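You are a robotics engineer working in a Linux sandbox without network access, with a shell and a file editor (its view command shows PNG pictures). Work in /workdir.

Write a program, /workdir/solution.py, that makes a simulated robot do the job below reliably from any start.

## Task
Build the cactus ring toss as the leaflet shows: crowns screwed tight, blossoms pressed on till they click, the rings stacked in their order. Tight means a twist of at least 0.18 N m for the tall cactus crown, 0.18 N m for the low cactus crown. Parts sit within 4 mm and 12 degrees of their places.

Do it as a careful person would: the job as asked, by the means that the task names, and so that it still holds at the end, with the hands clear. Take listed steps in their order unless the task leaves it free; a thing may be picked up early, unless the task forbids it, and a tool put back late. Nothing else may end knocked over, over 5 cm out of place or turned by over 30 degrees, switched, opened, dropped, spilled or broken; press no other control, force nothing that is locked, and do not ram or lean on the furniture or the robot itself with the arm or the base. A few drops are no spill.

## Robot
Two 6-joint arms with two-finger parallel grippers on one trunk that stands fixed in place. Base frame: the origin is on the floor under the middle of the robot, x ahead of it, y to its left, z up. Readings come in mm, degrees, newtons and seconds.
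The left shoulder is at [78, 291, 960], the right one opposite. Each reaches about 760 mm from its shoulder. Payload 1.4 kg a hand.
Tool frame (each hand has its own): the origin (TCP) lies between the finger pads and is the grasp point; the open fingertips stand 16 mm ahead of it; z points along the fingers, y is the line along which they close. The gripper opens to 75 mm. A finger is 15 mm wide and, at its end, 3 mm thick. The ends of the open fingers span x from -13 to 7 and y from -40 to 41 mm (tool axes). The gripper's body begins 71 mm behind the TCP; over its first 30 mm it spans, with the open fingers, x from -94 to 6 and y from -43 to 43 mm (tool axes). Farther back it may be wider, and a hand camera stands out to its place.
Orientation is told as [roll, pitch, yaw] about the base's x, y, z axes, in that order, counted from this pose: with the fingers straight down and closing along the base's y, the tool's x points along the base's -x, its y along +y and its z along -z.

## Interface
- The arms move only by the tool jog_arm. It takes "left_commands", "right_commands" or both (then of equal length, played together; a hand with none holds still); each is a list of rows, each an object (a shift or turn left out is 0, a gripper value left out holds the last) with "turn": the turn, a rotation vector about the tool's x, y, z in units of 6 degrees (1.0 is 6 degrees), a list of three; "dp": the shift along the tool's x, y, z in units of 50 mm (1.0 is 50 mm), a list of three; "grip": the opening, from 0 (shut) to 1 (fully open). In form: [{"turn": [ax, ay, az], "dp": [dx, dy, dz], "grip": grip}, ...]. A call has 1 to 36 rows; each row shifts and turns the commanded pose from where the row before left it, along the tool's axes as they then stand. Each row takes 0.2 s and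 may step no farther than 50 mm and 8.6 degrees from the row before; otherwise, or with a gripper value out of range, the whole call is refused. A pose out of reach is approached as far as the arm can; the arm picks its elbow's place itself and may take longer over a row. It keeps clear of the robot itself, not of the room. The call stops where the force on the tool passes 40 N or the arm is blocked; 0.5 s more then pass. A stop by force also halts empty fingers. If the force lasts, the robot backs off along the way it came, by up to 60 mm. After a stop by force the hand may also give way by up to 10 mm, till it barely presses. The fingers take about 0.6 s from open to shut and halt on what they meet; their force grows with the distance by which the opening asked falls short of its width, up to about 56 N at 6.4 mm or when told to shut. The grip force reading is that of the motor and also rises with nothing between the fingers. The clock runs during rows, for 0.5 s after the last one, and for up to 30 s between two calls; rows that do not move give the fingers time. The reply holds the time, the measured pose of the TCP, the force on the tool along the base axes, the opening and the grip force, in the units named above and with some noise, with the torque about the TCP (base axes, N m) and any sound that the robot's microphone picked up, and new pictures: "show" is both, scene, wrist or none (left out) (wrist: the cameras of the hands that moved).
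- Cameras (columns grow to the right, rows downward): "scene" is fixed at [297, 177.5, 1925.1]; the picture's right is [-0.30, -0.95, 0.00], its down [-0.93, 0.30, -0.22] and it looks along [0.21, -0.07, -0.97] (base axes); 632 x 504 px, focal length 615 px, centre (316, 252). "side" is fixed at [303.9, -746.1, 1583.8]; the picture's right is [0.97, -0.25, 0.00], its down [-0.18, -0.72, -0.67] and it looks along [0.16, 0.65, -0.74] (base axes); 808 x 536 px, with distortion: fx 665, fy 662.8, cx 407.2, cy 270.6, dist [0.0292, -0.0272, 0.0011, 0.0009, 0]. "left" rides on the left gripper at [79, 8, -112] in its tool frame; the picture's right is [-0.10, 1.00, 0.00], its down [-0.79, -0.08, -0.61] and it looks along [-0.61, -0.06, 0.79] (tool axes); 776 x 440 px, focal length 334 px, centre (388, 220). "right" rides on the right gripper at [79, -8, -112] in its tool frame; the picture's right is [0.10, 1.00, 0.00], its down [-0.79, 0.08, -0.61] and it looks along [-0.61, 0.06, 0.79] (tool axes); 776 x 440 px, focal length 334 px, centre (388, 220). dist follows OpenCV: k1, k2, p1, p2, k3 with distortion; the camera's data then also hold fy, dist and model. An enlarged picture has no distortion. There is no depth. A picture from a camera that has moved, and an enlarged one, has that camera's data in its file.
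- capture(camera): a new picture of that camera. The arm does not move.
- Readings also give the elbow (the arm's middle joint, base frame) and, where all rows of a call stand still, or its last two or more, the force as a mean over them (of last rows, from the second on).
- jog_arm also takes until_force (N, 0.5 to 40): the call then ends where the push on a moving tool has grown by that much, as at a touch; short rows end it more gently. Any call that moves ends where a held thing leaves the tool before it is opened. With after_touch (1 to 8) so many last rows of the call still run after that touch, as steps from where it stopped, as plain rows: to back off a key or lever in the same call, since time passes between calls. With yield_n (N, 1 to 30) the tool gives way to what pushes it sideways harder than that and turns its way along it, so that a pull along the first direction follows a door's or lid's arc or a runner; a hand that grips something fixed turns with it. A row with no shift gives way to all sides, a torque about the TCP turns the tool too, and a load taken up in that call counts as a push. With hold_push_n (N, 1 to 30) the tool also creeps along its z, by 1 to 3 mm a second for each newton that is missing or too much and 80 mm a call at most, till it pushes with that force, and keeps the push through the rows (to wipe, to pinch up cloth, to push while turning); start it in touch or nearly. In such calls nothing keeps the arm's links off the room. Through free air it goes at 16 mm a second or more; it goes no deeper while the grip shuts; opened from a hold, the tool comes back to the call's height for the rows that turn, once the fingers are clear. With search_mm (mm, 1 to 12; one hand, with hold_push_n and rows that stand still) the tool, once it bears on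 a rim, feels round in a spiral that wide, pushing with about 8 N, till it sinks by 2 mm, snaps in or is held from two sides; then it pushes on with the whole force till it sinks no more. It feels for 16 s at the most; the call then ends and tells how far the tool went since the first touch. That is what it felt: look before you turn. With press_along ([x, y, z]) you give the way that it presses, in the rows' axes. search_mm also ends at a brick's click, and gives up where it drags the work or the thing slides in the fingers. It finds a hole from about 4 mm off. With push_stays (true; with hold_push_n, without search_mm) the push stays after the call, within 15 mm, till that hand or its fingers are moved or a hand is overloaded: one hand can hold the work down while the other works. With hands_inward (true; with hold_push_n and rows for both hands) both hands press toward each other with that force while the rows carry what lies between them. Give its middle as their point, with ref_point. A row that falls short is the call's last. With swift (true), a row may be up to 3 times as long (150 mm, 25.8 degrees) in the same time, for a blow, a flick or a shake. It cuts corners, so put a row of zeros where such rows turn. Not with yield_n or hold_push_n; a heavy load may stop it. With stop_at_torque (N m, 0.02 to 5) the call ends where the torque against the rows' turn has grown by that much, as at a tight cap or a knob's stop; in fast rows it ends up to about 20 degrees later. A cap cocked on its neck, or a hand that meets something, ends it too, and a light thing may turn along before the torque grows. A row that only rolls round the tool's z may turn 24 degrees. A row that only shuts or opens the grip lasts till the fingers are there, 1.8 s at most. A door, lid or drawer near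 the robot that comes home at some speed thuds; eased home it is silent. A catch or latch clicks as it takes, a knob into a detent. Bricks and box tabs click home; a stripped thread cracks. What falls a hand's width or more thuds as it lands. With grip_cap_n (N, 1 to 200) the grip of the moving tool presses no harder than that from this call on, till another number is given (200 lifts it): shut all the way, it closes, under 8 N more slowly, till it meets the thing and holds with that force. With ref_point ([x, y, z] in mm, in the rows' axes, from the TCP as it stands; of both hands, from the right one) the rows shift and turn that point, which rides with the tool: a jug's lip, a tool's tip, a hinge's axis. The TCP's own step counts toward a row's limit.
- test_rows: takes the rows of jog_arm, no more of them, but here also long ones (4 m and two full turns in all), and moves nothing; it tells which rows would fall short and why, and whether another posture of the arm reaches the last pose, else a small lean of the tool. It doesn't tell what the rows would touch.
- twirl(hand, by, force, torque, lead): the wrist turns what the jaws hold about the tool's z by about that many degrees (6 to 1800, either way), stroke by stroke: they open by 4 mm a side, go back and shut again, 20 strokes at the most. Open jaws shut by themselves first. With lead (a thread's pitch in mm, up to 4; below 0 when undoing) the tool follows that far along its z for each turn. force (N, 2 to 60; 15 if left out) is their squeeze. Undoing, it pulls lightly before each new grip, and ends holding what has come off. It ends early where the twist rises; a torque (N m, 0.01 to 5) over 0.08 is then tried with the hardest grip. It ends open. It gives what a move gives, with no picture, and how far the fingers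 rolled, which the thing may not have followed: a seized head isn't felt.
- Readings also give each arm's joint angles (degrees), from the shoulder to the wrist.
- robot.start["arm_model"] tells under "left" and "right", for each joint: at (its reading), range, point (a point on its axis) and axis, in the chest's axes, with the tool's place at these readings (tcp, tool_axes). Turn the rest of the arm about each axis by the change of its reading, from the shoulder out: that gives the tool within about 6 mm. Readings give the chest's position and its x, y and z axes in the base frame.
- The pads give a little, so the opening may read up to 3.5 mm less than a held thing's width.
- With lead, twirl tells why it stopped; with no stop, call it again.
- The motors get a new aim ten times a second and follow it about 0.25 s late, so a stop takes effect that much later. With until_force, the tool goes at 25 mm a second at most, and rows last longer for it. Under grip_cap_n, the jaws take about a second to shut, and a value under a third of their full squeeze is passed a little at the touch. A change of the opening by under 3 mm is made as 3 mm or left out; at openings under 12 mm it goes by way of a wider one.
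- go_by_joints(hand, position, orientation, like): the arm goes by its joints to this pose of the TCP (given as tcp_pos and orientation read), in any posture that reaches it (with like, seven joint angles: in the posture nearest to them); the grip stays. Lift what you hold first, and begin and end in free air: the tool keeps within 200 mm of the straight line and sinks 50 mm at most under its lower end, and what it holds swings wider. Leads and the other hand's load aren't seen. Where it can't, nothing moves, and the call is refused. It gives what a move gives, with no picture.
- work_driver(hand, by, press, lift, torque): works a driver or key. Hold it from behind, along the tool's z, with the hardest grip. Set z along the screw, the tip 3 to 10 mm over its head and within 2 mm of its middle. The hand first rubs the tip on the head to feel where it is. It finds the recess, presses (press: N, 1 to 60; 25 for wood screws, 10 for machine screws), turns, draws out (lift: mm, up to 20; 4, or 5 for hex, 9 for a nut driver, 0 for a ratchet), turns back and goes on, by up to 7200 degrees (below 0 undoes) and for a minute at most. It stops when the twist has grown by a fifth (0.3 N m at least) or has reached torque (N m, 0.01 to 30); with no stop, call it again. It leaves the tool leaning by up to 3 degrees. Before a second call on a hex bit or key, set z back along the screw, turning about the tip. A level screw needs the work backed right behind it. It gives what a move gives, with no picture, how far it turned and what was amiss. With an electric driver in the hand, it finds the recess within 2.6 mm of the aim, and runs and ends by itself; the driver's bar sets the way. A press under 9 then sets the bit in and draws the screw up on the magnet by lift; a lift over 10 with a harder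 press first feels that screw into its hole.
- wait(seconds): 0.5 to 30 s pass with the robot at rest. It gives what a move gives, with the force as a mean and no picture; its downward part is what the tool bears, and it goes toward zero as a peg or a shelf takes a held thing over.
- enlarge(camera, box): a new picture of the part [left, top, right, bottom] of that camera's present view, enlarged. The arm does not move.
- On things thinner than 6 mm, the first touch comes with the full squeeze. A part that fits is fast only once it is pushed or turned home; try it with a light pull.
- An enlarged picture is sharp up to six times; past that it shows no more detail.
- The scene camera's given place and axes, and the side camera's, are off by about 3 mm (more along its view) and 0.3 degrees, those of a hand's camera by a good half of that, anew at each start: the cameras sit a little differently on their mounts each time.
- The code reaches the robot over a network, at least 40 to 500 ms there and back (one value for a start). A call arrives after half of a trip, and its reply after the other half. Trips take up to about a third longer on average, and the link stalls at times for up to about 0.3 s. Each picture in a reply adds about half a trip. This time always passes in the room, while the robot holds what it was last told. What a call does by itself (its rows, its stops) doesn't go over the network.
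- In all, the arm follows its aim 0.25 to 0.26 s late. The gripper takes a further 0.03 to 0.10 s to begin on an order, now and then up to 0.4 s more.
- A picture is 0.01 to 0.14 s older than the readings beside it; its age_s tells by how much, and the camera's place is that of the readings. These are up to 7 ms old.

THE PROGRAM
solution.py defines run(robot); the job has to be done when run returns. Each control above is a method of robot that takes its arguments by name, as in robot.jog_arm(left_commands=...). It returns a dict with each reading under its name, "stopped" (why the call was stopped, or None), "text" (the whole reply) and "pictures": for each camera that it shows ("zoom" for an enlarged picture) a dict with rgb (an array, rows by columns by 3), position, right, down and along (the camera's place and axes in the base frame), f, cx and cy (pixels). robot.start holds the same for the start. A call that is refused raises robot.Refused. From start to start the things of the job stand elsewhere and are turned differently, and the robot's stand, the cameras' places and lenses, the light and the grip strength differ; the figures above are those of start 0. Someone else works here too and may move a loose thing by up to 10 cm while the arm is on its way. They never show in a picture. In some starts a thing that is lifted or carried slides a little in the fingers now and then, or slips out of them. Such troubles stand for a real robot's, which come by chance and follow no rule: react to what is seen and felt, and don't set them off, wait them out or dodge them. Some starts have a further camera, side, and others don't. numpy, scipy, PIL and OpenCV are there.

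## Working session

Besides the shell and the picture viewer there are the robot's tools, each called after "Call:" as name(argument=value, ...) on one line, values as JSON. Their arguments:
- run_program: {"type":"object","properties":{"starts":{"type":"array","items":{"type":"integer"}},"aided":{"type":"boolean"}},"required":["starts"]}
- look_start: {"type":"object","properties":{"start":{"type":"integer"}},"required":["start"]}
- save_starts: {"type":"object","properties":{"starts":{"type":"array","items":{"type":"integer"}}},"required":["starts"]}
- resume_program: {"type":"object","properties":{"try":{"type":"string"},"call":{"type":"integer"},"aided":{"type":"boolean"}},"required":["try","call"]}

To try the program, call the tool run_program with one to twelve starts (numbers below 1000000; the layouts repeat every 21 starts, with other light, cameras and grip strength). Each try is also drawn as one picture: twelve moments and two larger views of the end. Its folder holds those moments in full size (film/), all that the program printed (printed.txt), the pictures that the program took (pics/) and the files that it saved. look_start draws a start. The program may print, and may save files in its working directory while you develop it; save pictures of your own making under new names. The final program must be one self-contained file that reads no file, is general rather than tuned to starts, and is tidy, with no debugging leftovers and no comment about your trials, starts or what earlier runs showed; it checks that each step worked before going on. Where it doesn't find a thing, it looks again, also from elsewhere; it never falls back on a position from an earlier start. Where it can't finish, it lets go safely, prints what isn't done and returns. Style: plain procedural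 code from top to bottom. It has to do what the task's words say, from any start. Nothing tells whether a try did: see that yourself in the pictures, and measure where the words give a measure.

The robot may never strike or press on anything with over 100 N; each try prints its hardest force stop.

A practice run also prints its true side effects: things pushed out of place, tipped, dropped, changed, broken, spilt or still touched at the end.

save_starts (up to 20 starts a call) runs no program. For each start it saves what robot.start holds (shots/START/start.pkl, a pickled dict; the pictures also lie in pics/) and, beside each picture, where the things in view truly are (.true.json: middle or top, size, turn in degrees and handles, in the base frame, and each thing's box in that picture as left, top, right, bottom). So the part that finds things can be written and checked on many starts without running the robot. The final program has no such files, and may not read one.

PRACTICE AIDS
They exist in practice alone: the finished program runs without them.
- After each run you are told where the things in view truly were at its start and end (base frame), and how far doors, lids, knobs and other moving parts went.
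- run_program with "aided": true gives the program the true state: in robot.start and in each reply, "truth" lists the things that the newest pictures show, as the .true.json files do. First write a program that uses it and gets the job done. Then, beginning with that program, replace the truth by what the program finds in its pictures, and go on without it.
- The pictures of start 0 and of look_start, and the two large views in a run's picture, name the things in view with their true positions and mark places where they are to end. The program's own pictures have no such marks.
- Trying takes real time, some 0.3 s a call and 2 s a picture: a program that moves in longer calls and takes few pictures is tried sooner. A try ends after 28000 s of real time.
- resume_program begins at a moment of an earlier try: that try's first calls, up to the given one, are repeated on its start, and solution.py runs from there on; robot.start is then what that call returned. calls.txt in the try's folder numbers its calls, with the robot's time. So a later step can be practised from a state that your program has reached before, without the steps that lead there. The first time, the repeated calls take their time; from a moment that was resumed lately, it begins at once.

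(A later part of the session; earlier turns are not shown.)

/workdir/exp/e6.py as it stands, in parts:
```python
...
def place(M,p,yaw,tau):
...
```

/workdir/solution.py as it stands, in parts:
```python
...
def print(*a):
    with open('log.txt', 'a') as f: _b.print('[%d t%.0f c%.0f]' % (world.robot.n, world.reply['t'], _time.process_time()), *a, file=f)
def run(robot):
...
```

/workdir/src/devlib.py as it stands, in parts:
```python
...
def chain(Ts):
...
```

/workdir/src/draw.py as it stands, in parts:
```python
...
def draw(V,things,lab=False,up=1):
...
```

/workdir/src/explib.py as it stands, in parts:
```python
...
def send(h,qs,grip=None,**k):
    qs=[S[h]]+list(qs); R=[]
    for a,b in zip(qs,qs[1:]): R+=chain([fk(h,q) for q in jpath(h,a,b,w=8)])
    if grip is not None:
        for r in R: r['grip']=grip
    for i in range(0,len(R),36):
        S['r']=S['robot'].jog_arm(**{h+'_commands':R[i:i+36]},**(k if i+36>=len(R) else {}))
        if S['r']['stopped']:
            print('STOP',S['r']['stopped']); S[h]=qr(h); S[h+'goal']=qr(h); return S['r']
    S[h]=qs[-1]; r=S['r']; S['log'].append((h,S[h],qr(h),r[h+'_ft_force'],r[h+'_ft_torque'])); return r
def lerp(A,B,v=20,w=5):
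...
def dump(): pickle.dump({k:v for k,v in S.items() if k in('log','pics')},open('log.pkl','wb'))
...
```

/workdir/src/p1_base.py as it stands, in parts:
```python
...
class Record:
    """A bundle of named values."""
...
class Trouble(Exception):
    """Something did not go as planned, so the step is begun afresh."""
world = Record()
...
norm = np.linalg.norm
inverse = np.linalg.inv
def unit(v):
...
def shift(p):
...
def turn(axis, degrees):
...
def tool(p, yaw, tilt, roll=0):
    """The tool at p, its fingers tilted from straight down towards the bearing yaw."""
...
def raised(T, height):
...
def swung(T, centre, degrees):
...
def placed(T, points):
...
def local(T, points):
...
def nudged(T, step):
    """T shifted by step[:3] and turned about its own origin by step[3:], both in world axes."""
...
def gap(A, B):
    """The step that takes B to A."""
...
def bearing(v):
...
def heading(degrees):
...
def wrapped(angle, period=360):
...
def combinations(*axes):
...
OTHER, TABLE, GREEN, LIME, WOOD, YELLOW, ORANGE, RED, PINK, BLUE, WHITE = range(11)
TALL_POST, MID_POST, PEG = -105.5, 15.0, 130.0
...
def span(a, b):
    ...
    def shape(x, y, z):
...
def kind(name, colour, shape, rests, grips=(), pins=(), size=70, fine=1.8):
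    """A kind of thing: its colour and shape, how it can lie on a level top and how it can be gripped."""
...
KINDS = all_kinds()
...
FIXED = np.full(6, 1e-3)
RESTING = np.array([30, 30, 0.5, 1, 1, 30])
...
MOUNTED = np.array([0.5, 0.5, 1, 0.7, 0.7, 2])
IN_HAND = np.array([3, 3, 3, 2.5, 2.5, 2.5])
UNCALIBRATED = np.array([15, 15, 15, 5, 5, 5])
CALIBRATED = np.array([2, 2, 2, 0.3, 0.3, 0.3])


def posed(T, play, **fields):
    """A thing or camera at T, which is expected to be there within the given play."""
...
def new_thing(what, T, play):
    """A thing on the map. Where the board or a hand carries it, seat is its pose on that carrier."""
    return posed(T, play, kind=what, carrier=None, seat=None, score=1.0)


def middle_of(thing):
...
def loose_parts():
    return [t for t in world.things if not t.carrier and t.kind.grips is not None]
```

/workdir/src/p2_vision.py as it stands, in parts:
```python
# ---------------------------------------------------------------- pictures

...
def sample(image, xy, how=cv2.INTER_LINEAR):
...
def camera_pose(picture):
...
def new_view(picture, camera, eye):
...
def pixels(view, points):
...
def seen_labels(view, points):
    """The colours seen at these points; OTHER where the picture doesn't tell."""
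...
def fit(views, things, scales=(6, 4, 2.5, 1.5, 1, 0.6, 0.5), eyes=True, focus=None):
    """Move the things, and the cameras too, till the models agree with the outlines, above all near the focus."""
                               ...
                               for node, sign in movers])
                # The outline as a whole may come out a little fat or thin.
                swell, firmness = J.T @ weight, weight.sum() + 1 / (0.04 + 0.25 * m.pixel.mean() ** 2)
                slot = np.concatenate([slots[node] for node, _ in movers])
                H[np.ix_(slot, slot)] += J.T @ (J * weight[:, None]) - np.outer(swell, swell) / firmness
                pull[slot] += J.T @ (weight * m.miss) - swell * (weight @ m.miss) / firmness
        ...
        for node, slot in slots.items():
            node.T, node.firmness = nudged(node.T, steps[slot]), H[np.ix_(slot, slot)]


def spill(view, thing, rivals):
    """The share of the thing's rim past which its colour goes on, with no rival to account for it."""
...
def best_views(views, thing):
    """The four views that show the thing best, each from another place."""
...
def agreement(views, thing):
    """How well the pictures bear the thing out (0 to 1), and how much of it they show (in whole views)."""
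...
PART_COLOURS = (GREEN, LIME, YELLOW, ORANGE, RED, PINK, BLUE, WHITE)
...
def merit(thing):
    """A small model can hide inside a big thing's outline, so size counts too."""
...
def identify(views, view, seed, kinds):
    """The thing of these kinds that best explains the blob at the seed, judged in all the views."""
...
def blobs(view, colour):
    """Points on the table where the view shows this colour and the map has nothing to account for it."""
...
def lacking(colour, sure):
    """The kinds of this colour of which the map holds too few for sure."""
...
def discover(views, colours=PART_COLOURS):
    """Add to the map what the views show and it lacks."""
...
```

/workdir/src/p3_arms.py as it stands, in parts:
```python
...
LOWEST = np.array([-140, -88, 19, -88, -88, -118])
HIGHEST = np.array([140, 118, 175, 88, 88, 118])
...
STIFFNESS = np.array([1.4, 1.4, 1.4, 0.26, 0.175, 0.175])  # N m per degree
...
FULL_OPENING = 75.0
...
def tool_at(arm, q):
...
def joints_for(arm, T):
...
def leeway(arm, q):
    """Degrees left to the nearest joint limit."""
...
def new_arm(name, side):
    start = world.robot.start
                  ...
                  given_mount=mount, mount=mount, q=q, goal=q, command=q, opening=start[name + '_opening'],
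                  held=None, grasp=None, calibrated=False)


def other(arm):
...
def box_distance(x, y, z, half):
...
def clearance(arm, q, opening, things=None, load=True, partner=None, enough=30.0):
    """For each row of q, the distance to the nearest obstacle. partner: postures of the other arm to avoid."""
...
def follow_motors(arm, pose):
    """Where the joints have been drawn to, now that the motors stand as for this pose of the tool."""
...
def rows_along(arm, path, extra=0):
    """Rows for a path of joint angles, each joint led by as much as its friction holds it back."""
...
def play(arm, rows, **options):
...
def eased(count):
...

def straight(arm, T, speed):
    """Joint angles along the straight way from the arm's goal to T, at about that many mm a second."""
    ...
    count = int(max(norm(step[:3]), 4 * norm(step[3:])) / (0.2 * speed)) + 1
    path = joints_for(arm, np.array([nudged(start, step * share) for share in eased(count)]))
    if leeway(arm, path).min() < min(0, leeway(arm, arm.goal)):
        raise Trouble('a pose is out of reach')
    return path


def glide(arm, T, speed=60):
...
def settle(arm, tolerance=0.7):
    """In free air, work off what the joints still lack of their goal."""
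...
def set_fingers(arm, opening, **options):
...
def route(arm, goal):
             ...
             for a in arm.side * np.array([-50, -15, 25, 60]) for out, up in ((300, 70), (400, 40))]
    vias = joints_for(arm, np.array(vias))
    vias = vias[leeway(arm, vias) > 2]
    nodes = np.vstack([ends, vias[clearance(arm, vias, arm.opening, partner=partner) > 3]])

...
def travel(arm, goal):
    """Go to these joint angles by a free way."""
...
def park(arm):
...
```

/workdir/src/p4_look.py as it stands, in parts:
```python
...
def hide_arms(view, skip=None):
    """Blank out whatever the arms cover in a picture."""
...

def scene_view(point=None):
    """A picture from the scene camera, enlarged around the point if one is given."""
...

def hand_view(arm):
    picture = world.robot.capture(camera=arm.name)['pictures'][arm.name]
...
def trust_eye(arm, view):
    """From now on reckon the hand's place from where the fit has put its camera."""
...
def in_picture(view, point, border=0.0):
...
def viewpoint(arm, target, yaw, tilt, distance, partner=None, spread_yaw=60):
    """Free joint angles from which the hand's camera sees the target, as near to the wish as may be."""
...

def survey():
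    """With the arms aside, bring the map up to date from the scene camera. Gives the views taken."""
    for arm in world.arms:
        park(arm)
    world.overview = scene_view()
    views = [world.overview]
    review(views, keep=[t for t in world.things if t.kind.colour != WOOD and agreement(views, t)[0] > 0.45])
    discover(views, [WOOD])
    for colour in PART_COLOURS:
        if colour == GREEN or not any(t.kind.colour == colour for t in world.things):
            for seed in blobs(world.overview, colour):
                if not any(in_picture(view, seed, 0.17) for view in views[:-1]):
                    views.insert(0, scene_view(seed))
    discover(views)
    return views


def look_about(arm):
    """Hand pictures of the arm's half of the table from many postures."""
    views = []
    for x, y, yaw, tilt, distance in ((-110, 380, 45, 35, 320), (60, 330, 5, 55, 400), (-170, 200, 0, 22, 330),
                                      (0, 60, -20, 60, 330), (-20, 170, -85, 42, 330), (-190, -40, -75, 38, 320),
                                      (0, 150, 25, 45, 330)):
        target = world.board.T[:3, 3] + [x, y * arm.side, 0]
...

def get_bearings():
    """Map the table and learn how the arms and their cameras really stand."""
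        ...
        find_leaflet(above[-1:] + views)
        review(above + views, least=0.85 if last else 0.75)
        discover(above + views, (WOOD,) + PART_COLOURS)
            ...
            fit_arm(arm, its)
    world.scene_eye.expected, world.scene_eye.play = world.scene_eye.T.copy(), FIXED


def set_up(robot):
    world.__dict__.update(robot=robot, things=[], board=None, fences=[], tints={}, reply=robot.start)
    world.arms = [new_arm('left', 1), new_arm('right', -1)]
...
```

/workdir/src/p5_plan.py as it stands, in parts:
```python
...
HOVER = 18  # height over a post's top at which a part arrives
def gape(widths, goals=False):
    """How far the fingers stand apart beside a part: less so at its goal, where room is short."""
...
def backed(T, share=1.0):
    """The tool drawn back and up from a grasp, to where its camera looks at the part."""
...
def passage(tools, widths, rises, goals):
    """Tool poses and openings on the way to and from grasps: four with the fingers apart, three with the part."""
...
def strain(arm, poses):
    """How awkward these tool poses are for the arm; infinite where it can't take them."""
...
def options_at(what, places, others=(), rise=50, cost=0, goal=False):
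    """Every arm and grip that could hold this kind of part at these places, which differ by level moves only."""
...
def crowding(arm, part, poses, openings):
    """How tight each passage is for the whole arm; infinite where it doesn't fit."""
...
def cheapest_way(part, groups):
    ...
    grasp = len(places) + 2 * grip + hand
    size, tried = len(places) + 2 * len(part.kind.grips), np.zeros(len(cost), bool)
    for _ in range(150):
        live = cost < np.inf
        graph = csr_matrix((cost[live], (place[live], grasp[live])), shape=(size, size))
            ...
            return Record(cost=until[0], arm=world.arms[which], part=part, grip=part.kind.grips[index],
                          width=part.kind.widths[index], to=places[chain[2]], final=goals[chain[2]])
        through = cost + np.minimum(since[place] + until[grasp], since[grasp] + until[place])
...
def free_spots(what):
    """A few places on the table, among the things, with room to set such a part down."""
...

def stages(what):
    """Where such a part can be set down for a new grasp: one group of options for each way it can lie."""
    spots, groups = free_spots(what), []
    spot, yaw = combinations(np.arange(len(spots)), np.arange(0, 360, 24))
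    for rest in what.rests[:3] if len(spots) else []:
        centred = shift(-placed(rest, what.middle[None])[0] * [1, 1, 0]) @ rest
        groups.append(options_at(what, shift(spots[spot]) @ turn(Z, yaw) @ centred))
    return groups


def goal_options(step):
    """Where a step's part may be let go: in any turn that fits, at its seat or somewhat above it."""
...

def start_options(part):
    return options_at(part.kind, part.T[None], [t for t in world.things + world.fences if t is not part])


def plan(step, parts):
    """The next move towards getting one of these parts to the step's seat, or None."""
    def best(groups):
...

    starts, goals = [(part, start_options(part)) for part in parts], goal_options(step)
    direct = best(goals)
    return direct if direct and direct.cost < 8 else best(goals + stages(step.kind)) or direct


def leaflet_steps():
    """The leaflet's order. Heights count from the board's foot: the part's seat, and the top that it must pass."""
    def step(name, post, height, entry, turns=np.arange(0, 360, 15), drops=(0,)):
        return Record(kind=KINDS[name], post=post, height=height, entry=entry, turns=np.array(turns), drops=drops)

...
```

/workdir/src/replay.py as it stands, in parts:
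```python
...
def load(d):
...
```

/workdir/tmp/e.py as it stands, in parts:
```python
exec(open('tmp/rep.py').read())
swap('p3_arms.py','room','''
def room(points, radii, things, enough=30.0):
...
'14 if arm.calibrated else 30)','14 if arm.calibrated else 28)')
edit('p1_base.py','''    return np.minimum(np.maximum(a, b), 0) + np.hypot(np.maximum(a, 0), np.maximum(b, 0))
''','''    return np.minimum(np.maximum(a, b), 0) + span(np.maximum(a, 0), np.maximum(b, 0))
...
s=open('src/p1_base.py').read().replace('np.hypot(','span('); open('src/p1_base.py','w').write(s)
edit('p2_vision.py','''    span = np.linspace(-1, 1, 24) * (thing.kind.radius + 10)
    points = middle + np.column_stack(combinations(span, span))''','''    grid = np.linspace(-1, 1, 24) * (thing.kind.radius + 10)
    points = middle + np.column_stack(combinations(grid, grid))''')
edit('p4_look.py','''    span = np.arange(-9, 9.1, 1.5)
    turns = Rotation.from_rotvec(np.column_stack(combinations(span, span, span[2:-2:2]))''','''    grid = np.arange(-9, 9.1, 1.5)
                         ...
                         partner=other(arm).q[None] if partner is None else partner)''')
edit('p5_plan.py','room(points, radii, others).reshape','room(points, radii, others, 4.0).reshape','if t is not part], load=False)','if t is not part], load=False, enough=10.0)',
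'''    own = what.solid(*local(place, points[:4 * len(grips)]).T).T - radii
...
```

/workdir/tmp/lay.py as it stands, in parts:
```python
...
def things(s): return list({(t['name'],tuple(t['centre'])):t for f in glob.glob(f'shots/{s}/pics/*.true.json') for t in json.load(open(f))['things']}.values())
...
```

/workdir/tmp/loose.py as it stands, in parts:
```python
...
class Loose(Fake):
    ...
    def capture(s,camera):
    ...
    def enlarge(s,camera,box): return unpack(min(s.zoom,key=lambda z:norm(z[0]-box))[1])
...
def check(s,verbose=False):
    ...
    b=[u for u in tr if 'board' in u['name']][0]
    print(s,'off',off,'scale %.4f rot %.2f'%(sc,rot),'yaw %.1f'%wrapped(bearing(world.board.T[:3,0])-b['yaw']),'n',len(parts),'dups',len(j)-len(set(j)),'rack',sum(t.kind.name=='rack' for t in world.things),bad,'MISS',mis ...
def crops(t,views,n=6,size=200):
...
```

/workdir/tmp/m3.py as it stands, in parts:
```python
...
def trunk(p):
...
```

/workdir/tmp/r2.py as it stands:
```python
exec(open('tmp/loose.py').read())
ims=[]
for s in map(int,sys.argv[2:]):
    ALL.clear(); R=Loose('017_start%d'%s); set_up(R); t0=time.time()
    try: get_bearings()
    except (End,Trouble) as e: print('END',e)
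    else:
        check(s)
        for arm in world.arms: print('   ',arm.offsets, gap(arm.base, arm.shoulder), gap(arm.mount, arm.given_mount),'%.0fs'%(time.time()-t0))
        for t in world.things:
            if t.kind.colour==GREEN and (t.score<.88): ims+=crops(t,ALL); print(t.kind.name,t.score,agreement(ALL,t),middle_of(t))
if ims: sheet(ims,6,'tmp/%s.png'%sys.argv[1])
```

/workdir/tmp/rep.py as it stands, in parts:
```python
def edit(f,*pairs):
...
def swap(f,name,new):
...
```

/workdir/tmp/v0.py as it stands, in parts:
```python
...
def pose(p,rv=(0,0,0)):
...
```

```bash
cd /workdir; python - <<'E'
import sys; sys.path.insert(0,'tmp')
from rep import *
edit('p1_base.py',
"IN_HAND = np.array([3, 3, 3, 2.5, 2.5, 2.5])\n",
"IN_HAND = np.array([3, 3, 3, 2.5, 2.5, 2.5])\nON_POST = np.array([1, 1, 4, 2, 2, 4])\nLANDMARK = np.array([1, 1, 0.5, 1, 1, 1.5])\n",
"    return posed(T, play, kind=what, carrier=None, seat=None, score=1.0)",
"    return posed(T, play, kind=what, carrier=None, seat=None, score=1.0, keyed=False)",
"""    return [t for t in world.things if not t.carrier and t.kind.grips is not None]
""",
"""    return [t for t in world.things if not t.carrier and t.kind.grips is not None]


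def assembly():
    \"\"\"The board and what has been put on it.\"\"\"
    return [world.board] + [t for t in world.things if t.carrier is world.board]


def with_landmarks(things):
    \"\"\"These things, and copies of all others, which steady a fit without the map being changed by it.\"\"\"
    return things + [new_thing(t.kind, t.T, LANDMARK) for t in world.things if t not in things]
""")
edit('p2_vision.py',
"""            node.T, node.firmness = nudged(node.T, steps[slot]), H[np.ix_(slot, slot)]
""",
"""            node.T, node.firmness = nudged(node.T, steps[slot]), H[np.ix_(slot, slot)]
    for thing in things:
        thing.expected = nudged(thing.expected, gap(thing.T, thing.expected) * (thing.play > 5))
""")
edit('p3_arms.py',
"                  held=None, grasp=None, calibrated=False)",
"                  held=None, grasp=None, gape=FULL_OPENING, escape=None, calibrated=False)",
"""    path = joints_for(arm, np.array([nudged(start, step * share) for share in eased(count)]))
    if leeway(arm, path).min() < min(0, leeway(arm, arm.goal)):
        raise Trouble('a pose is out of reach')
    return path
""",
"""    return joints_along(arm, np.array([nudged(start, step * share) for share in eased(count)]))
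""",
"def straight(arm, T, speed):",
"""def joints_along(arm, poses):
    \"\"\"Joint angles for tool poses that are in reach or very nearly so.\"\"\"
    path = np.clip(joints_for(arm, poses), LOWEST + 0.6, HIGHEST - 0.6)
    if max(norm(gap(A, B) * [1, 1, 1, 1.5, 1.5, 1.5]) for A, B in zip(tool_at(arm, path), poses)) > 4:
        raise Trouble('a pose is out of reach')
    return path


def straight(arm, T, speed):""",
"""    vias = joints_for(arm, np.array(vias))
""","""    vias = joints_for(arm, np.array(vias))
""")
swap('p4_look.py','hand_view','''
def hand_view(arm, point=None):
    """A picture from the hand's camera, enlarged around the point if one is given."""
    if point is None:
        picture = world.robot.capture(camera=arm.name)['pictures'][arm.name]
    else:
        whole = world.robot.start['pictures'][arm.name]
        lens = Record(eye=Record(T=tool_at(arm, arm.q) @ arm.mount), f=whole['f'], rgb=whole['rgb'],
                      centre=np.array([whole['cx'], whole['cy']]))
        picture = world.robot.enlarge(camera=arm.name, box=box_around(lens, point))['pictures']['zoom']
    follow_motors(arm, camera_pose(picture) @ inverse(arm.given_mount))
    eye = posed(inverse(arm.drift) @ tool_at(arm, arm.q) @ arm.mount, CALIBRATED if arm.calibrated else UNCALIBRATED)
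    view = hide_arms(new_view(picture, arm.name, eye), skip=arm)
    view.q = arm.q
    return view
''')
swap('p4_look.py','scene_view','''
def box_around(view, point):
    """The part of a whole picture that shows about 300 mm across, around the point."""
    size = np.array(view.rgb.shape[1::-1])
    part = size * min(0.5, 300 * view.f / norm(point - view.eye.T[:3, 3]) / size[0])
    start = np.clip(pixels(view, point[None])[0] - part / 2, 0, size - part)
    return [int(v) for v in (*start, *(start + part))]


def scene_view(point=None):
    """A picture from the scene camera, enlarged around the point if one is given."""
    if point is None:
        picture = world.robot.capture(camera='scene')['pictures']['scene']
    else:
        picture = world.robot.enlarge(camera='scene', box=box_around(world.overview, point))['pictures']['zoom']
    return hide_arms(new_view(picture, 'scene', world.scene_eye))


def look_closer(views, point):
    """Put an enlarged picture of the point before these views, unless one of them is that already."""
    if not any(in_picture(view, point, 0.17) for view in views if view is not world.overview):
        views.insert(0, scene_view(point))
''')
swap('p4_look.py','review','''
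def review(views, things, least=0.7):
    """Fit these things to fresh views, and strike those from the map that the views don't bear out."""
    fit(views, with_landmarks(things), (3, 1.5, 0.8, 0.5))
    for thing in things:
        score, shown = agreement(best_views(views, thing), thing)
        if shown > 0.5 and thing is not world.board:
            thing.score = score
            if score < (least if thing.kind.colour == GREEN else 0.5):
                world.things.remove(thing)


def follow_board(views):
    """Find the board again, should it have been shifted; what is on it goes along."""
    board = world.board
    fit(views, assembly(), (5, 3, 1.5, 0.8), eyes=False)
    if merit(board) and agreement(views, board)[0] < 0.6:
        world.things.remove(board)
        found = identify(views, views[-1], board.T[:3, 3] + [0, 0, 12], [board.kind])
        world.things.append(board)
        if found and found.score > agreement(views, board)[0]:
            board.T = found.T @ turn(Z, 180 * (found.T[:3, 0] @ board.T[:3, 0] < 0))
            for thing in assembly()[1:]:
                thing.T = board.T @ thing.seat
'''.replace('merit(board) and ',''))
swap('p4_look.py','survey','''
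def survey():
    """With the arms aside, bring the map up to date from the scene camera. Gives the views taken."""
    for arm in sorted(world.arms, key=lambda a: -tool_at(a, a.q)[2, 3]):
        park(arm)
    world.overview = scene_view()
    views, doubtful = [world.overview], []
    if world.board:
        follow_board(views)
    for thing in (t for t in world.things if t is not world.board and not t.carrier):
        score, shown = agreement([world.overview], thing)
        if shown > 0.5 and score < 0.6:
            doubtful.append(thing)
            look_closer(views, middle_of(thing))
    if doubtful:
        review(views, doubtful)
    discover(views, [WOOD])
    for colour in PART_COLOURS:
        for seed in blobs(world.overview, colour) if lacking(colour, 0.7) else []:
            look_closer(views, seed)
    discover(views)
    return views
''')
edit('p4_look.py',
"review(above + views, least=0.85 if last else 0.75)","review(above + views, list(world.things), least=0.85 if last else 0.75)",
"""    world.scene_eye.expected, world.scene_eye.play = world.scene_eye.T.copy(), FIXED
""","""    world.scene_eye.expected, world.scene_eye.play = world.scene_eye.T.copy(), FIXED
    world.board.score = 1.0
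    world.field = cv2.convexHull(np.vstack([placed(t.T, t.kind.sparse)[:, :2] for t in world.things]).astype(np.float32))
""",
"tints={}, reply=robot.start)","tints={}, reply=robot.start,\n                          dice=np.random.default_rng(0), mishaps=0)")
edit('p5_plan.py',
"    size, tried = len(places) + 2 * len(part.kind.grips), np.zeros(len(cost), bool)\n",
"    size, tried = len(places) + 2 * len(part.kind.grips), np.zeros(len(cost), bool)\n    cost += world.mishaps * world.dice.random(size)[grasp]  # so that a move that failed is not simply repeated\n",
"""def stages(what):
    \"\"\"Where such a part can be set down for a new grasp: one group of options for each way it can lie.\"\"\"
    spots, groups = free_spots(what), []
    spot, yaw = combinations(np.arange(len(spots)), np.arange(0, 360, 24))
    for rest in what.rests[:3] if len(spots) else []:
        centred = shift(-placed(rest, what.middle[None])[0] * [1, 1, 0]) @ rest
        groups.append(options_at(what, shift(spots[spot]) @ turn(Z, yaw) @ centred))
    return groups
""",
"""def stages(what):
    \"\"\"Poses in which such a part can be set down for a new grasp: one set for each way it can lie.\"\"\"
    spots = free_spots(what)
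    spot, yaw = combinations(np.arange(len(spots)), np.arange(0, 360, 24))
    return [shift(spots[spot]) @ turn(Z, yaw) @ shift(-placed(rest, what.middle[None])[0] * [1, 1, 0]) @ rest
            for rest in what.rests[:3] if len(spots)]
""",
"""def start_options(part):
    return options_at(part.kind, part.T[None], [t for t in world.things + world.fences if t is not part])
""",
"""def start_options(part):
    \"\"\"How a part can be taken up. One that is caught on a post has to be lifted off it.\"\"\"
    x, y, z = local(world.board.T, part.T[:3, 3])
    rise = max([50] + [top + HOVER - z for post, top in ((TALL_POST, 150), (MID_POST, 102)) if span(x - post, y) < 6])
    return options_at(part.kind, part.T[None], [t for t in world.things + world.fences if t is not part], rise)
""",
"width=part.kind.widths[index], to=places[chain[2]], final=goals[chain[2]])",
"width=part.kind.widths[index], rise=rises[0], to=places[chain[2]], final=goals[chain[2]])",
"""    starts, goals = [(part, start_options(part)) for part in parts], goal_options(step)
    direct = best(goals)
    return direct if direct and direct.cost < 8 else best(goals + stages(step.kind)) or direct
""",
"""    starts, goals = [(part, start_options(part)) for part in parts], goal_options(step)
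    direct = best(goals)
    if direct and direct.cost < 8:
        return direct
    return best(goals + [options_at(step.kind, places) for places in stages(step.kind)]) or direct
""",
"turns=np.array(turns), drops=drops)","turns=np.array(turns), drops=drops,\n                      part=None, done=False)")
E
cat > src/p6_work.py <<'E'


# ---------------------------------------------------------------- taking and leaving

SQUEEZE = {'trunk': 18, 'arm': 40, 'crown': 20, 'blossom': 35, 'barrel': 20, 'ring': 12}  # N


def family(what):
    return what.name.split()[-1]


def read_hole(views, trunk):
    """Turn a standing trunk on the map so that it matches the square hole seen in its top."""
    x, y = np.meshgrid(np.arange(-13, 13.1, 0.5), np.arange(-13, 13.1, 0.5), indexing='ij')
    top = placed(trunk.T, np.stack([x, y, 0 * x + trunk.kind.height], -1))
    total = 0j
    for view in views:
        if np.mean(seen_labels(view, top) == GREEN) > 0.85 and unit(view.eye.T[:3, 3] - top[0, 0])[2] > 0.45:
            shade = cv2.GaussianBlur(sample(view.rgb[..., 1].astype(np.float32), pixels(view, top)), (0, 0), 1.5)
            edges = (np.gradient(shade, axis=0) + 1j * np.gradient(shade, axis=1))[span(x, y) < 10.5]
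            total += np.sum(edges ** 4 / (np.abs(edges) ** 2 + 1e-6))
    step = np.degrees(np.angle(total)) / 4
    trunk.T, trunk.expected = trunk.T @ turn(Z, step), trunk.expected @ turn(Z, step)
    return step


def take(way, above):
    """Look at the part from close by, grip it and lift it."""
    arm, part = way.arm, way.part
    arm.gape = gape(way.width)
    set_fingers(arm, arm.gape)
    travel(arm, joints_for(arm, backed(part.T @ way.grip)))
    view = hand_view(arm)
    fit(above + [view], with_landmarks([part]), focus=middle_of(part))
    if agreement([view], part)[0] < 0.45:
        world.things.remove(part)
        raise Trouble('the %s is not where it was' % part.kind.name)
    trust_eye(arm, view)
    T = part.T @ way.grip
    arm.escape = tool_at(arm, arm.goal)
    glide(arm, backed(T, 0.45), 40)
    glide(arm, T, 20)
    settle(arm)
    set_fingers(arm, 0, grip_cap_n=SQUEEZE[family(part.kind)])
    if not -6 < arm.opening - way.width < 4:
        world.things.remove(part)
        raise Trouble('the fingers did not close on the %s' % part.kind.name)
    arm.held, arm.grasp, arm.width = part, inverse(way.grip), way.width
    arm.escape = raised(T, way.rise)
    glide(arm, arm.escape, 40)
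    arm.escape = None


def held_pose(arm):
    return tool_at(arm, arm.q) @ arm.grasp


def sight(arm, focus, watcher=None):
    """Measure how the held part lies in the fingers, and where it stands to the board."""
    part = arm.held
    views = [hand_view(arm)] + ([hand_view(watcher, focus)] if watcher else [])
    eye = views[0].eye
    part.carrier, part.seat, part.play = eye, inverse(arm.mount) @ arm.grasp, IN_HAND
    part.T = eye.T @ part.seat
    fit(views, with_landmarks([part] + assembly() * bool(watcher)), focus=focus)
    part.carrier = None
    trust_eye(arm, views[0])
    arm.grasp = arm.mount @ inverse(eye.T) @ part.T
    if agreement(views, part)[0] < 0.4:
        raise Trouble('the %s is not seen in the fingers as it should be' % part.kind.name)
    return views


def let_go(arm):
    """Open the fingers and draw them back to where the camera sees what they held."""
    if arm.held:
        arm.held.T = held_pose(arm)
    arm.held, arm.escape = None, backed(tool_at(arm, arm.q))
    set_fingers(arm, arm.gape)
    glide(arm, arm.escape, 35)
    arm.escape = None


def set_down(arm, place):
    """Stand or lay the held part on the table in this pose."""
    part = arm.held
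    travel(arm, joints_for(arm, raised(place, 45) @ inverse(arm.grasp)))
    try:
        sight(arm, held_pose(arm)[:3, 3])
    except Trouble:
        pass
    arm.escape, arm.gape = tool_at(arm, arm.goal), gape(arm.width)
    glide(arm, raised(place, 8) @ inverse(arm.grasp), 35)
    glide(arm, raised(place, -1.5) @ inverse(arm.grasp), 12)
    let_go(arm)
    part.T, part.expected, part.play = place.copy(), place.copy(), RESTING


def set_aside(arm):
    """Put the held part down wherever that is easiest."""
    part = arm.held
    places = np.concatenate(stages(part.kind) + [np.zeros((0, 4, 4))])
    tools = places @ inverse(arm.grasp)
    costs = strain(arm, tools) + 5 * tools[:, 2, 1] ** 2 + norm(tools[:, :3, 3] - held_pose(arm)[:3, 3], axis=1) / 300
    best = np.argsort(costs)[:min(60, np.sum(costs < np.inf))]
    if len(best):
        costs = costs[best] + crowding(arm, part, *passage(tools[best], np.full(len(best), arm.width), 45, False))
    if not len(best) or costs.min() == np.inf:
        raise Trouble('no place to put the %s down' % part.kind.name)
    set_down(arm, places[best[costs.argmin()]])


def recover():
    """After a mishap, get both hands clear and empty."""
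    for arm in world.arms:
        if arm.held and arm.opening < arm.width - 7:
            world.things.remove(arm.held)
            arm.held = None
        if not arm.held and arm.opening < arm.gape - 3:
            set_fingers(arm, arm.gape)
        if arm.escape is not None:
            escape, arm.escape = arm.escape, None
            glide(arm, escape, 30)
    for arm in world.arms:
        if arm.held:
            park(other(arm))
            set_aside(arm)


# ---------------------------------------------------------------- putting parts on

def post_watcher(arm, target, poses):
    """Bring the other hand's camera to see the target from the side, clear of the arm in all these poses."""
    watcher = other(arm)
    wish = bearing(target - (poses[0] @ arm.mount)[:3, 3]) + 75 * arm.side
    travel(watcher, viewpoint(watcher, target, wish, 65, 230, joints_for(arm, np.array(poses))))
    return watcher


def on_post(step, height, spin):
    """The pose of a part on the step's post at this height, going by whatever it has to pass over there."""
    T = world.board.T @ shift([step.post, 0, height]) @ turn(Z, spin)
    for thing in assembly()[1:]:
        top = placed(thing.T, np.array([[0, 0, thing.kind.height]]))[0]
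        if family(thing.kind) in ('crown', 'barrel') and norm((top - T[:3, 3])[:2]) < 8:
            T[:2, 3] = top[:2]
    return T


def lower(arm, place, wiggle=0):
    """Lower the held part to this pose. Where it comes to rest on a rim, feel round for the way in."""
    glide(arm, place @ inverse(arm.grasp), 10)
    phase = np.linspace(0, 360, 17)[1:]
    for size in (0.8, 1.5, 2.2, 3.0, None):
        if held_pose(arm)[2, 3] - place[2, 3] < 3:
            return True
        if size:
            circle = shift(heading(phase) * size * (0.4 if wiggle else 1)) @ place
            circle = circle @ turn(Z, wiggle * size * np.sin(np.radians(phase)))
            play(arm, rows_along(arm, joints_along(arm, np.vstack([circle, place[None]]) @ inverse(arm.grasp))))
    return False


def bear_down(arm, force):
    """What must be added to the joints' commands for the tool to press down with that force."""
    heights = tool_at(arm, arm.goal + np.vstack([np.eye(6), -np.eye(6)]) / 2)[:, 2, 3]
    return -force * np.degrees(heights[:6] - heights[6:]) / 1000 / STIFFNESS


def press_home(arm):
    """Press the held part straight down, harder and harder, till it clicks."""
    force, clicked = 0, False
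    while force < 32 and not clicked:
        forces = force + np.array([1, 2, 3, 4])
        play(arm, rows_along(arm, [arm.goal] * 4, np.outer(forces, bear_down(arm, 1))))
        force, clicked = forces[-1], 'click' in world.reply['text']
    play(arm, rows_along(arm, [arm.goal] * 5, np.outer(np.linspace(force, 0, 6)[1:], bear_down(arm, 1))))
    return clicked


def check_seat(step, part, spin, views):
    """See whether the part that was let go sits in its place, and enter it on the map as it is."""
    def tried(rise):
        thing = new_thing(part.kind, on_post(step, step.height + rise, spin), ON_POST)
        fit(views, [thing], (3, 1.5, 0.8, 0.5), eyes=False)
        thing.score = agreement(views, thing)[0]
        return thing

    world.things.remove(part)
    fit(views, with_landmarks(assembly()) + [new_thing(part.kind, on_post(step, step.height, spin), ON_POST)],
        focus=on_post(step, step.height, spin)[:3, 3])
    slack = 4 * (family(part.kind) == 'crown')
    found = tried(slack)
    if found.score < 0.7:
        found = max([found] + [tried(rise) for rise in range(8, step.entry - step.height + 8, 8)], key=merit)
    if found.score < 0.45:
        raise Trouble('the %s did not stay on' % part.kind.name)
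    world.things.append(found)
    height = local(world.board.T, found.T[:3, 3])[2]
    if height > step.height + slack + 2.5:
        raise Trouble('the %s is not down in its place' % part.kind.name)
    found.carrier, found.play = world.board, MOUNTED
    found.seat = shift([step.post, 0, step.height + slack]) @ turn(Z, spin)
    step.part = found


def put_on(arm, step, place):
    """Line the held part up over its post, lower it, let go and check its seat."""
    part, name = arm.held, family(step.kind)
    relative = inverse(world.board.T) @ place
    spin, release = bearing(relative[:3, 0]), relative[2, 3]

    def tool_for(height):
        return on_post(step, height, spin) @ inverse(arm.grasp)

    mouth = on_post(step, step.entry, spin)[:3, 3]
    travel(arm, joints_for(arm, tool_for(step.entry + HOVER)))
    watcher = post_watcher(arm, mouth, [tool_for(step.entry + HOVER), tool_for(release), backed(tool_for(release))])
    stages_down = {'trunk': [(step.entry - 8, 0), (step.entry - 22, 4)], 'ring': [(step.entry - 25, 0)],
                   'arm': [(step.entry - 8, 0), (step.entry - 22, 3)], 'barrel': [(step.entry - 8, 0)],
                   'crown': [(release - 0.5, 0)], 'blossom': [(step.entry - 4, 0)]}[name]
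    for attempt in range(3):
        for height in (step.entry + 7, step.entry + 3):
            views = sight(arm, mouth, watcher)
            if agreement(views, world.board)[0] < 0.3:
                raise Trouble('the board is not where it was')
            arm.escape = tool_for(step.entry + HOVER)
            glide(arm, tool_for(height), 15)
            settle(arm, 0.5)
        if all(lower(arm, on_post(step, height, spin), wiggle) for height, wiggle in stages_down):
            break
        glide(arm, tool_for(step.entry + 10), 15)
    else:
        raise Trouble('the %s does not go on' % part.kind.name)
    if name == 'blossom':
        arm.held, arm.escape = None, backed(tool_at(arm, arm.q))
        press_home(arm)
    elif release < stages_down[-1][0]:
        glide(arm, tool_for(min(release + 6, stages_down[-1][0])), 30)
        lower(arm, on_post(step, release - 1, spin), 2)
    arm.gape = gape(arm.width, True)
    let_go(arm)
    seat = on_post(step, step.height, spin)[:3, 3]
    check_seat(step, part, spin, [hand_view(arm), hand_view(watcher, (seat + mouth) / 2)])


# ---------------------------------------------------------------- screwing

def plan_strokes(crown):
    """The arm, and its first pose and sweep, for turning a crown clockwise in strokes as long as may be."""
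    yaws, holds = np.arange(100, -101, -5), (22, 34) if crown.kind.height > 50 else (16,)
    best = None
    for arm in world.arms:
        for hold, tilt in zip(*combinations(holds, np.arange(36, 91, 6))):
            tools = tool(crown.T[:3, 3] + [0, 0, hold], yaws, tilt) @ shift([0.6, 0, -4])
            costs = strain(arm, tools)
            fine = np.flatnonzero(costs < 3)
            if len(fine) < 4:
                continue
            q = joints_for(arm, tools[fine])
            costs[fine[clearance(arm, q, 43.0, [t for t in world.things if t is not crown], enough=10.0) < 6]] = np.inf
            for first, count in zip(*combinations(fine, np.arange(4, 20))):
                run = costs[first:first + count]
                cost = 5 / (count - 1) * 4 + run.max() + tilt / 60
                if len(run) == count and run.max() < 3 and (best is None or cost < best.cost):
                    best = Record(cost=cost, arm=arm, grip=inverse(crown.T) @ tools[first], sweep=5.0 * (count - 1))
    if best is None:
        raise Trouble('the %s can not be reached for turning' % crown.kind.name)
    return best


def stroke(arm, start, centre, sweep, squeeze, pace):
    """Grip, turn clockwise about the centre, let go and swing back. Gives the twist felt at the end, in N m."""
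    shares = eased(int(sweep / pace) + 2)
    poses = raised(swung(start, centre, -sweep * shares), -1.5 * shares)
    set_fingers(arm, 0, grip_cap_n=squeeze)
    if not 28 < arm.opening < 38:
        raise Trouble('the fingers did not close on the crown')
    play(arm, rows_along(arm, joints_along(arm, poses)))
    twist = world.reply[arm.name + '_ft_torque'][2]
    set_fingers(arm, arm.gape)
    play(arm, rows_along(arm, joints_along(arm, np.vstack([poses[-2::-1], start[None]]))))
    return twist


def screw_tight(step):
    """Turn a crown that sits on its stud till it is down, then tighten it."""
    crown = step.part
    way = plan_strokes(crown)
    arm, grip = way.arm, way.grip
    arm.gape = 43.0
    set_fingers(arm, arm.gape)
    start = crown.T @ grip
    travel(arm, joints_for(arm, backed(start)))
    ends = [swung(start, crown.T[:3, 3], -way.sweep * share) for share in (0.5, 0, 1)]
    watcher = post_watcher(arm, middle_of(crown), ends + [backed(start)])
    yaw = bearing(crown.T[:3, 0])

    def aim():
        views = [hand_view(arm), hand_view(watcher, middle_of(crown))]
        crown.play = np.array([0.5, 0.5, 3, 0.7, 0.7, 2])
        fit(views, with_landmarks(assembly()), focus=middle_of(crown))
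        if agreement(views, crown)[0] < 0.4:
            raise Trouble('the %s is not where it was' % crown.kind.name)
        trust_eye(arm, views[0])
        centre = placed(crown.T, np.array([[0, 0, 20.0]]))[0] - [0, 0, 20]
        T = shift(centre) @ turn(Z, yaw) @ grip
        arm.escape = backed(T)
        glide(arm, T, 25)
        return T, centre

    twists, turned = [], 0
    while not (turned > 400 and twists[-1] > np.median(twists) + 0.1) and turned < 1500:
        if len(twists) % 5 == 0:
            start, centre = aim()
        twists.append(stroke(arm, start, centre, way.sweep, 16, 6))
        turned += way.sweep
    for squeeze in (24, 28, 34, 40):
        start, centre = aim()
        if stroke(arm, start, centre, 12, squeeze, 2) > np.median(twists) + 0.24:
            crown.seat[2, 3], crown.play, step.done = step.height, MOUNTED, True
            break
    let_go(arm)
    if not step.done:
        raise Trouble('the %s is not tight yet' % crown.kind.name)


# ---------------------------------------------------------------- the job

def candidates(what, above):
    """The loose parts of this kind; where the scene camera shows none, the hands look for them."""
    if not any(t.kind is what for t in loose_parts()):
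        views = [view for arm in world.arms for view in look_about(arm)]
        fit(views, with_landmarks([]))
        discover(above + views, [what.colour])
    parts = [t for t in loose_parts() if t.kind is what]
    if not parts:
        raise Trouble('no %s is to be seen' % what.name)
    return parts


def advance(step):
    """Make the next move of a step, from a fresh look at the table."""
    above = survey()
    if step.part:
        return screw_tight(step)
    parts = candidates(step.kind, above)
    for part in parts:
        look_closer(above, middle_of(part))
        if family(part.kind) == 'trunk' and part.T[2, 2] > 0.95:
            fit(above, with_landmarks([part]), (2, 1, 0.5), eyes=False)
            read_hole(above, part)
    way = plan(step, parts)
    if way is None:
        raise Trouble('no way to take the %s to its place' % step.kind.name)
    take(way, above)
    if way.final:
        put_on(way.arm, step, way.to)
        step.done = family(step.kind) != 'crown'
    else:
        set_down(way.arm, way.to)


def carry_out(step):
    """Work at a step till it is done; after a mishap, clear up and go on from how things then stand."""
    world.mishaps, upset = 0, False
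    for _ in range(20):
        try:
            if upset:
                recover()
            upset = False
            advance(step)
        except (Trouble, world.robot.Refused) as trouble:
            print('%s: %s' % (step.kind.name, trouble))
            world.mishaps, upset = world.mishaps + 1, True
        if step.done or world.mishaps > 7:
            return


def run(robot):
    set_up(robot)
    steps = leaflet_steps()
    get_bearings()
    for step in steps:
        carry_out(step)
        if not step.done:
            break
    for arm in world.arms:
        park(arm)
E
cat > src/dev.py <<'E'


# ---- dev recorder
import builtins as _b, pickle as _pk, os as _os, time as _time, traceback as _tb, sys as _sys, re as _re
exec(open('/workdir/src/draw.py').read()); exec(open('/workdir/src/hooks.py').read())
_run = run
class _Rec:
    def __init__(s, robot):
        s.r = robot; s.Refused = robot.Refused; s.start = robot.start; s.f = open('rec.pkl', 'wb'); s.n = 0; s.put('start', {}, robot.start)
    def put(s, name, kw, r):
        c = dict(r)
        if c.get('pictures'):
            c['pictures'] = {k: {**p, 'rgb': cv2.imencode('.png', p['rgb'], [cv2.IMWRITE_PNG_COMPRESSION, 1])[1]} for k, p in c['pictures'].items()}
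        _pk.dump((name, kw, c), s.f); s.f.flush()
    def __getattr__(s, name):
        def call(**kw):
            s.n += 1
            try: r = getattr(s.r, name)(**kw)
            except s.Refused as e:
                s.put(name, kw, {'refused': str(e)}); raise
            s.put(name, kw, r)
            odd = [l for l in r['text'].split('\n') if not _re.match(r'(t:|left_|right_|chest|left joints|right joints|taken|enlarged)', l)]
            if odd and name == 'jog_arm': print('  SAYS', odd)
            return r
        return call
def print(*a):
    with open('log.txt', 'a') as f: _b.print('[%d t%.0f c%.0f]' % (world.robot.n, world.reply['t'], _time.process_time()), *a, file=f)
def run(robot):
    np.set_printoptions(precision=1, suppress=True, linewidth=200)
    try: _run(_Rec(robot))
    except Exception:
        print(_tb.format_exc()); _b.print(_tb.format_exc()[-300:])
    print('END', ' '.join(SUMMARY))
    _b.print(open('log.txt').read().strip().split('\n')[-1][:300])
E
cat > src/hooks.py <<'E'
# dev hooks: logging, overlays, world snapshots
import pickle as _pk, os as _os, io as _io
SUMMARY=[]; QUIET=False
def START(): return int(_os.getcwd().split('start')[-1].split('_')[0])
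class _P(_pk.Pickler):
    def persistent_id(s,o):
        if o is world.robot: return ('robot',)
        if isinstance(o,Record) and 'solid' in o.__dict__: return ('kind',o.name) if 'name' in o.__dict__ else ('box',float(o.half[1]))
        if isinstance(o,Record) and 'labels' in o.__dict__: return ('none',)
        if isinstance(o,np.ndarray):
            for n in ('FIXED','RESTING','LEVEL','LEANING','MOUNTED'):
                if o is globals()[n]: return ('g',n)
    def reducer_override(s,o):
        if isinstance(o,Record): return (dict,(),None,None,iter([('__r',1)]+list(o.__dict__.items())))
        return NotImplemented
def save_world(f,extra=None):
    d={k:v for k,v in world.__dict__.items() if k!='reply'}; d['t']=world.reply['t']
    _P(open(f,'wb')).dump((d,extra))
def load_world(f,robot):
    class U(_pk.Unpickler):
        def persistent_load(s,p):
            if p[0]=='robot': return robot
            if p[0]=='kind': return KINDS[p[1]]
            if p[0]=='g': return globals()[p[1]]
            if p[0]=='box': return Record(solid=lambda a,b,c,h=p[1]:box_distance(a-.15*c-110,b,c-150,[114,h,150]),middle=np.array([130,0,150]),half=np.array([140,p[1],150]))
    memo={}
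    def conv(o):
        if isinstance(o,dict):
            if id(o) in memo: return memo[id(o)]
            if '__r' in o:
                r=memo[id(o)]=Record(); r.__dict__.update({k:conv(v) for k,v in o.items() if k!='__r'}); return r
            return {k:conv(v) for k,v in o.items()}
        if isinstance(o,(list,tuple)): return type(o)(conv(v) for v in o)
        return o
    raw=U(open(f,'rb')).load(); d,extra=conv(raw); world.__dict__.update(d); world.reply={'t':d['t']}
    return extra
def crop(v,c,things,size=300,mm=150):
    xy=pixels(v,c[None])[0]; k=size/(mm*v.f/norm(c-v.eye.T[:3,3])); M=np.array([[k,0,size/2-k*xy[0]],[0,k,size/2-k*xy[1]]])
    w=Record(**v.__dict__); w.rgb=cv2.warpAffine(v.rgb,M,(size,size)); w.f=v.f*k; w.centre=k*v.centre+M[:,2]
    return draw(w,[t for t in things if norm(middle_of(t)-c)<mm/2+t.kind.radius])
def tyt(T): return 'y%.0f t%.0f s%.0f'%(bearing(T[:3,2]),np.degrees(np.arccos(-T[2,2])),np.degrees(np.arcsin(T[2,1])))
def wrap(name,before=None,after=None):
    f=globals()[name]
    def g(*a,**k):
        if before: before(*a,**k)
        r=f(*a,**k)
        if after: after(r,*a,**k)
        return r
    globals()[name]=g
def _fit_after(r,views,things,scales=None,eyes=True,focus=None):
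    if focus is not None and not QUIET:
        _os.makedirs('o',exist_ok=True); vs=[v for v in views if v is not world.overview and in_picture(v,focus)]
        _pk.dump(([(v.camera,cv2.imencode('.jpg',v.rgb,[1,95])[1],v.f,v.centre,v.eye.T) for v in vs],[(t.kind.name,t.T,t.score) for t in things],focus),open('o/%04d.pkl'%world.robot.n,'wb'))
        print('   fit eyes',*[gap(v.eye.T,v.eye.expected) for v in views if v.camera!='scene'],things[0].kind.name,'%.2f'%agreement(views,things[0])[0])
wrap('fit',after=_fit_after)
wrap('take',lambda w,ab:print(' take',w.arm.name,w.part.kind.name,middle_of(w.part),tyt(w.part.T@w.grip),'->','GOAL' if w.final else 'stage',w.to[:3,3],tyt(w.to@w.grip),'cost %.1f'%w.cost),
     lambda r,w,ab:print('   held',w.arm.opening))
def _sb(arm,*a): arm._g=arm.grasp
wrap('sight',_sb,lambda r,arm,focus,w=None:print('   sight slip',gap(arm.grasp,arm._g),'part-board',gap(inverse(world.board.T)@arm.held.T,np.eye(4))[:3],'up',arm.held.T[:2,2]*57.3,'board %.2f'%agreement(r,world.board)[0] if w else ''))
wrap('lower',after=lambda r,arm,place,wiggle=0:print('   lower to %.1f'%(place[2,3]-world.table),r,'lag',gap(held_pose(arm),place),'F',world.reply[arm.name+'_ft_force']))
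wrap('check_seat',after=lambda r,step,part,spin,views:print('   seated',step.kind.name,gap(step.part.T,world.board.T@step.part.seat),'%.2f'%step.part.score))
wrap('stroke',after=lambda r,arm,start,centre,sweep,sq,pace:print('   stroke',sweep,sq,'twist',r,'board %.1f'%bearing(world.board.T[:3,0]),'z',[round(t.T[2,3]-world.table,1) for t in assembly() if 'crown' in t.kind.name]))
wrap('plan_strokes',after=lambda r,c:print(' strokes',r.arm.name,tyt(c.T@r.grip),r.sweep))
wrap('read_hole',after=lambda r,v,t:print('   hole',middle_of(t),'%.1f'%r,'yaw %.1f'%wrapped(bearing(t.T[:3,0]),90)))
wrap('survey',after=lambda r:print(' survey',len(r),'things',len(world.things),'board',world.board and (world.board.T[:2,3],round(bearing(world.board.T[:3,0]),1)),[(t.kind.name,round(t.score,2)) for t in world.things if t.score<.8]))
wrap('press_home',after=lambda r,arm:print('   pressed',r))
def _gb(r):
    if not QUIET: save_world('w_map.pkl')
    print('BEARINGS table %.1f'%world.table,*[(a.offsets,gap(a.base,a.shoulder)) for a in world.arms])
wrap('get_bearings',after=_gb)
_ls=leaflet_steps
def leaflet_steps():
    global STEPS
    STEPS=_ls(); return STEPS
def _co(step):
    if not QUIET: save_world('w_%02d.pkl'%STEPS.index(step),(world.robot.n,STEPS))
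    print('STEP',STEPS.index(step),step.kind.name)
wrap('carry_out',_co,lambda r,step:SUMMARY.append('%d%s%s'%(STEPS.index(step),'' if step.done else 'FAIL','!'*world.mishaps)))
E
cat > src/t_part.py <<'E'


def run(robot):
    set_up(robot)
    steps = leaflet_steps()
    get_bearings()
    for k in {3: [0, 1, 2, 3, 4, 5], 16: [0, 1, 2, 3, 4, 5], 4: [7, 9, 6, 8], 10: [6, 8, 7, 9], 5: [10, 11, 12, 13, 14], 1: [10, 11, 12, 13, 14]}[START()]:
        carry_out(steps[k])
        if not steps[k].done:
            break
    for arm in world.arms:
        park(arm)
E
sed -i 's/if step.done or world.mishaps > 7:/if step.done or world.mishaps > PATIENCE:/; s/^SQUEEZE = /PATIENCE = 7  # mishaps in one step\nSQUEEZE = /' src/p6_work.py
echo "PATIENCE = 2" >> src/t_part.py
./build.sh src/t_part.py; python -m pyflakes solution.py 2>/dev/null | head; python tmp/r2.py a 3
```

```text
1883 solution.py
3 off [-0.3 -4.4 11.5] scale 1.0059 rot -0.07 yaw 0.4 n 15 dups 0 rack 1 ['cactus arm(0.41)!=cactus arm'] MISS [] low [('white ring', np.float64(0.8)), ('cactus arm', np.float64(0.41))]
    [-0.2 -0.1 -0.2  1.7 -1.  -1.2] [ 5.1 -2.9  7.8 -0.1 -0.7  0. ] [-0.1  0.5  1.4  0.1  0.2 -0. ] 42s
    [-0.1 -0.6 -0.8  5.6 -0.8 -2.5] [19.  -5.7  2.7 -0.4 -0.3  0. ] [-1.6 -2.7 -0.9 -0.1  0.1  0.1] 42s
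cactus arm 0.4139036899872164 (np.float64(0.4261528048116609), np.float64(3.716510903426791)) [335.8 269.6 756.3]
```

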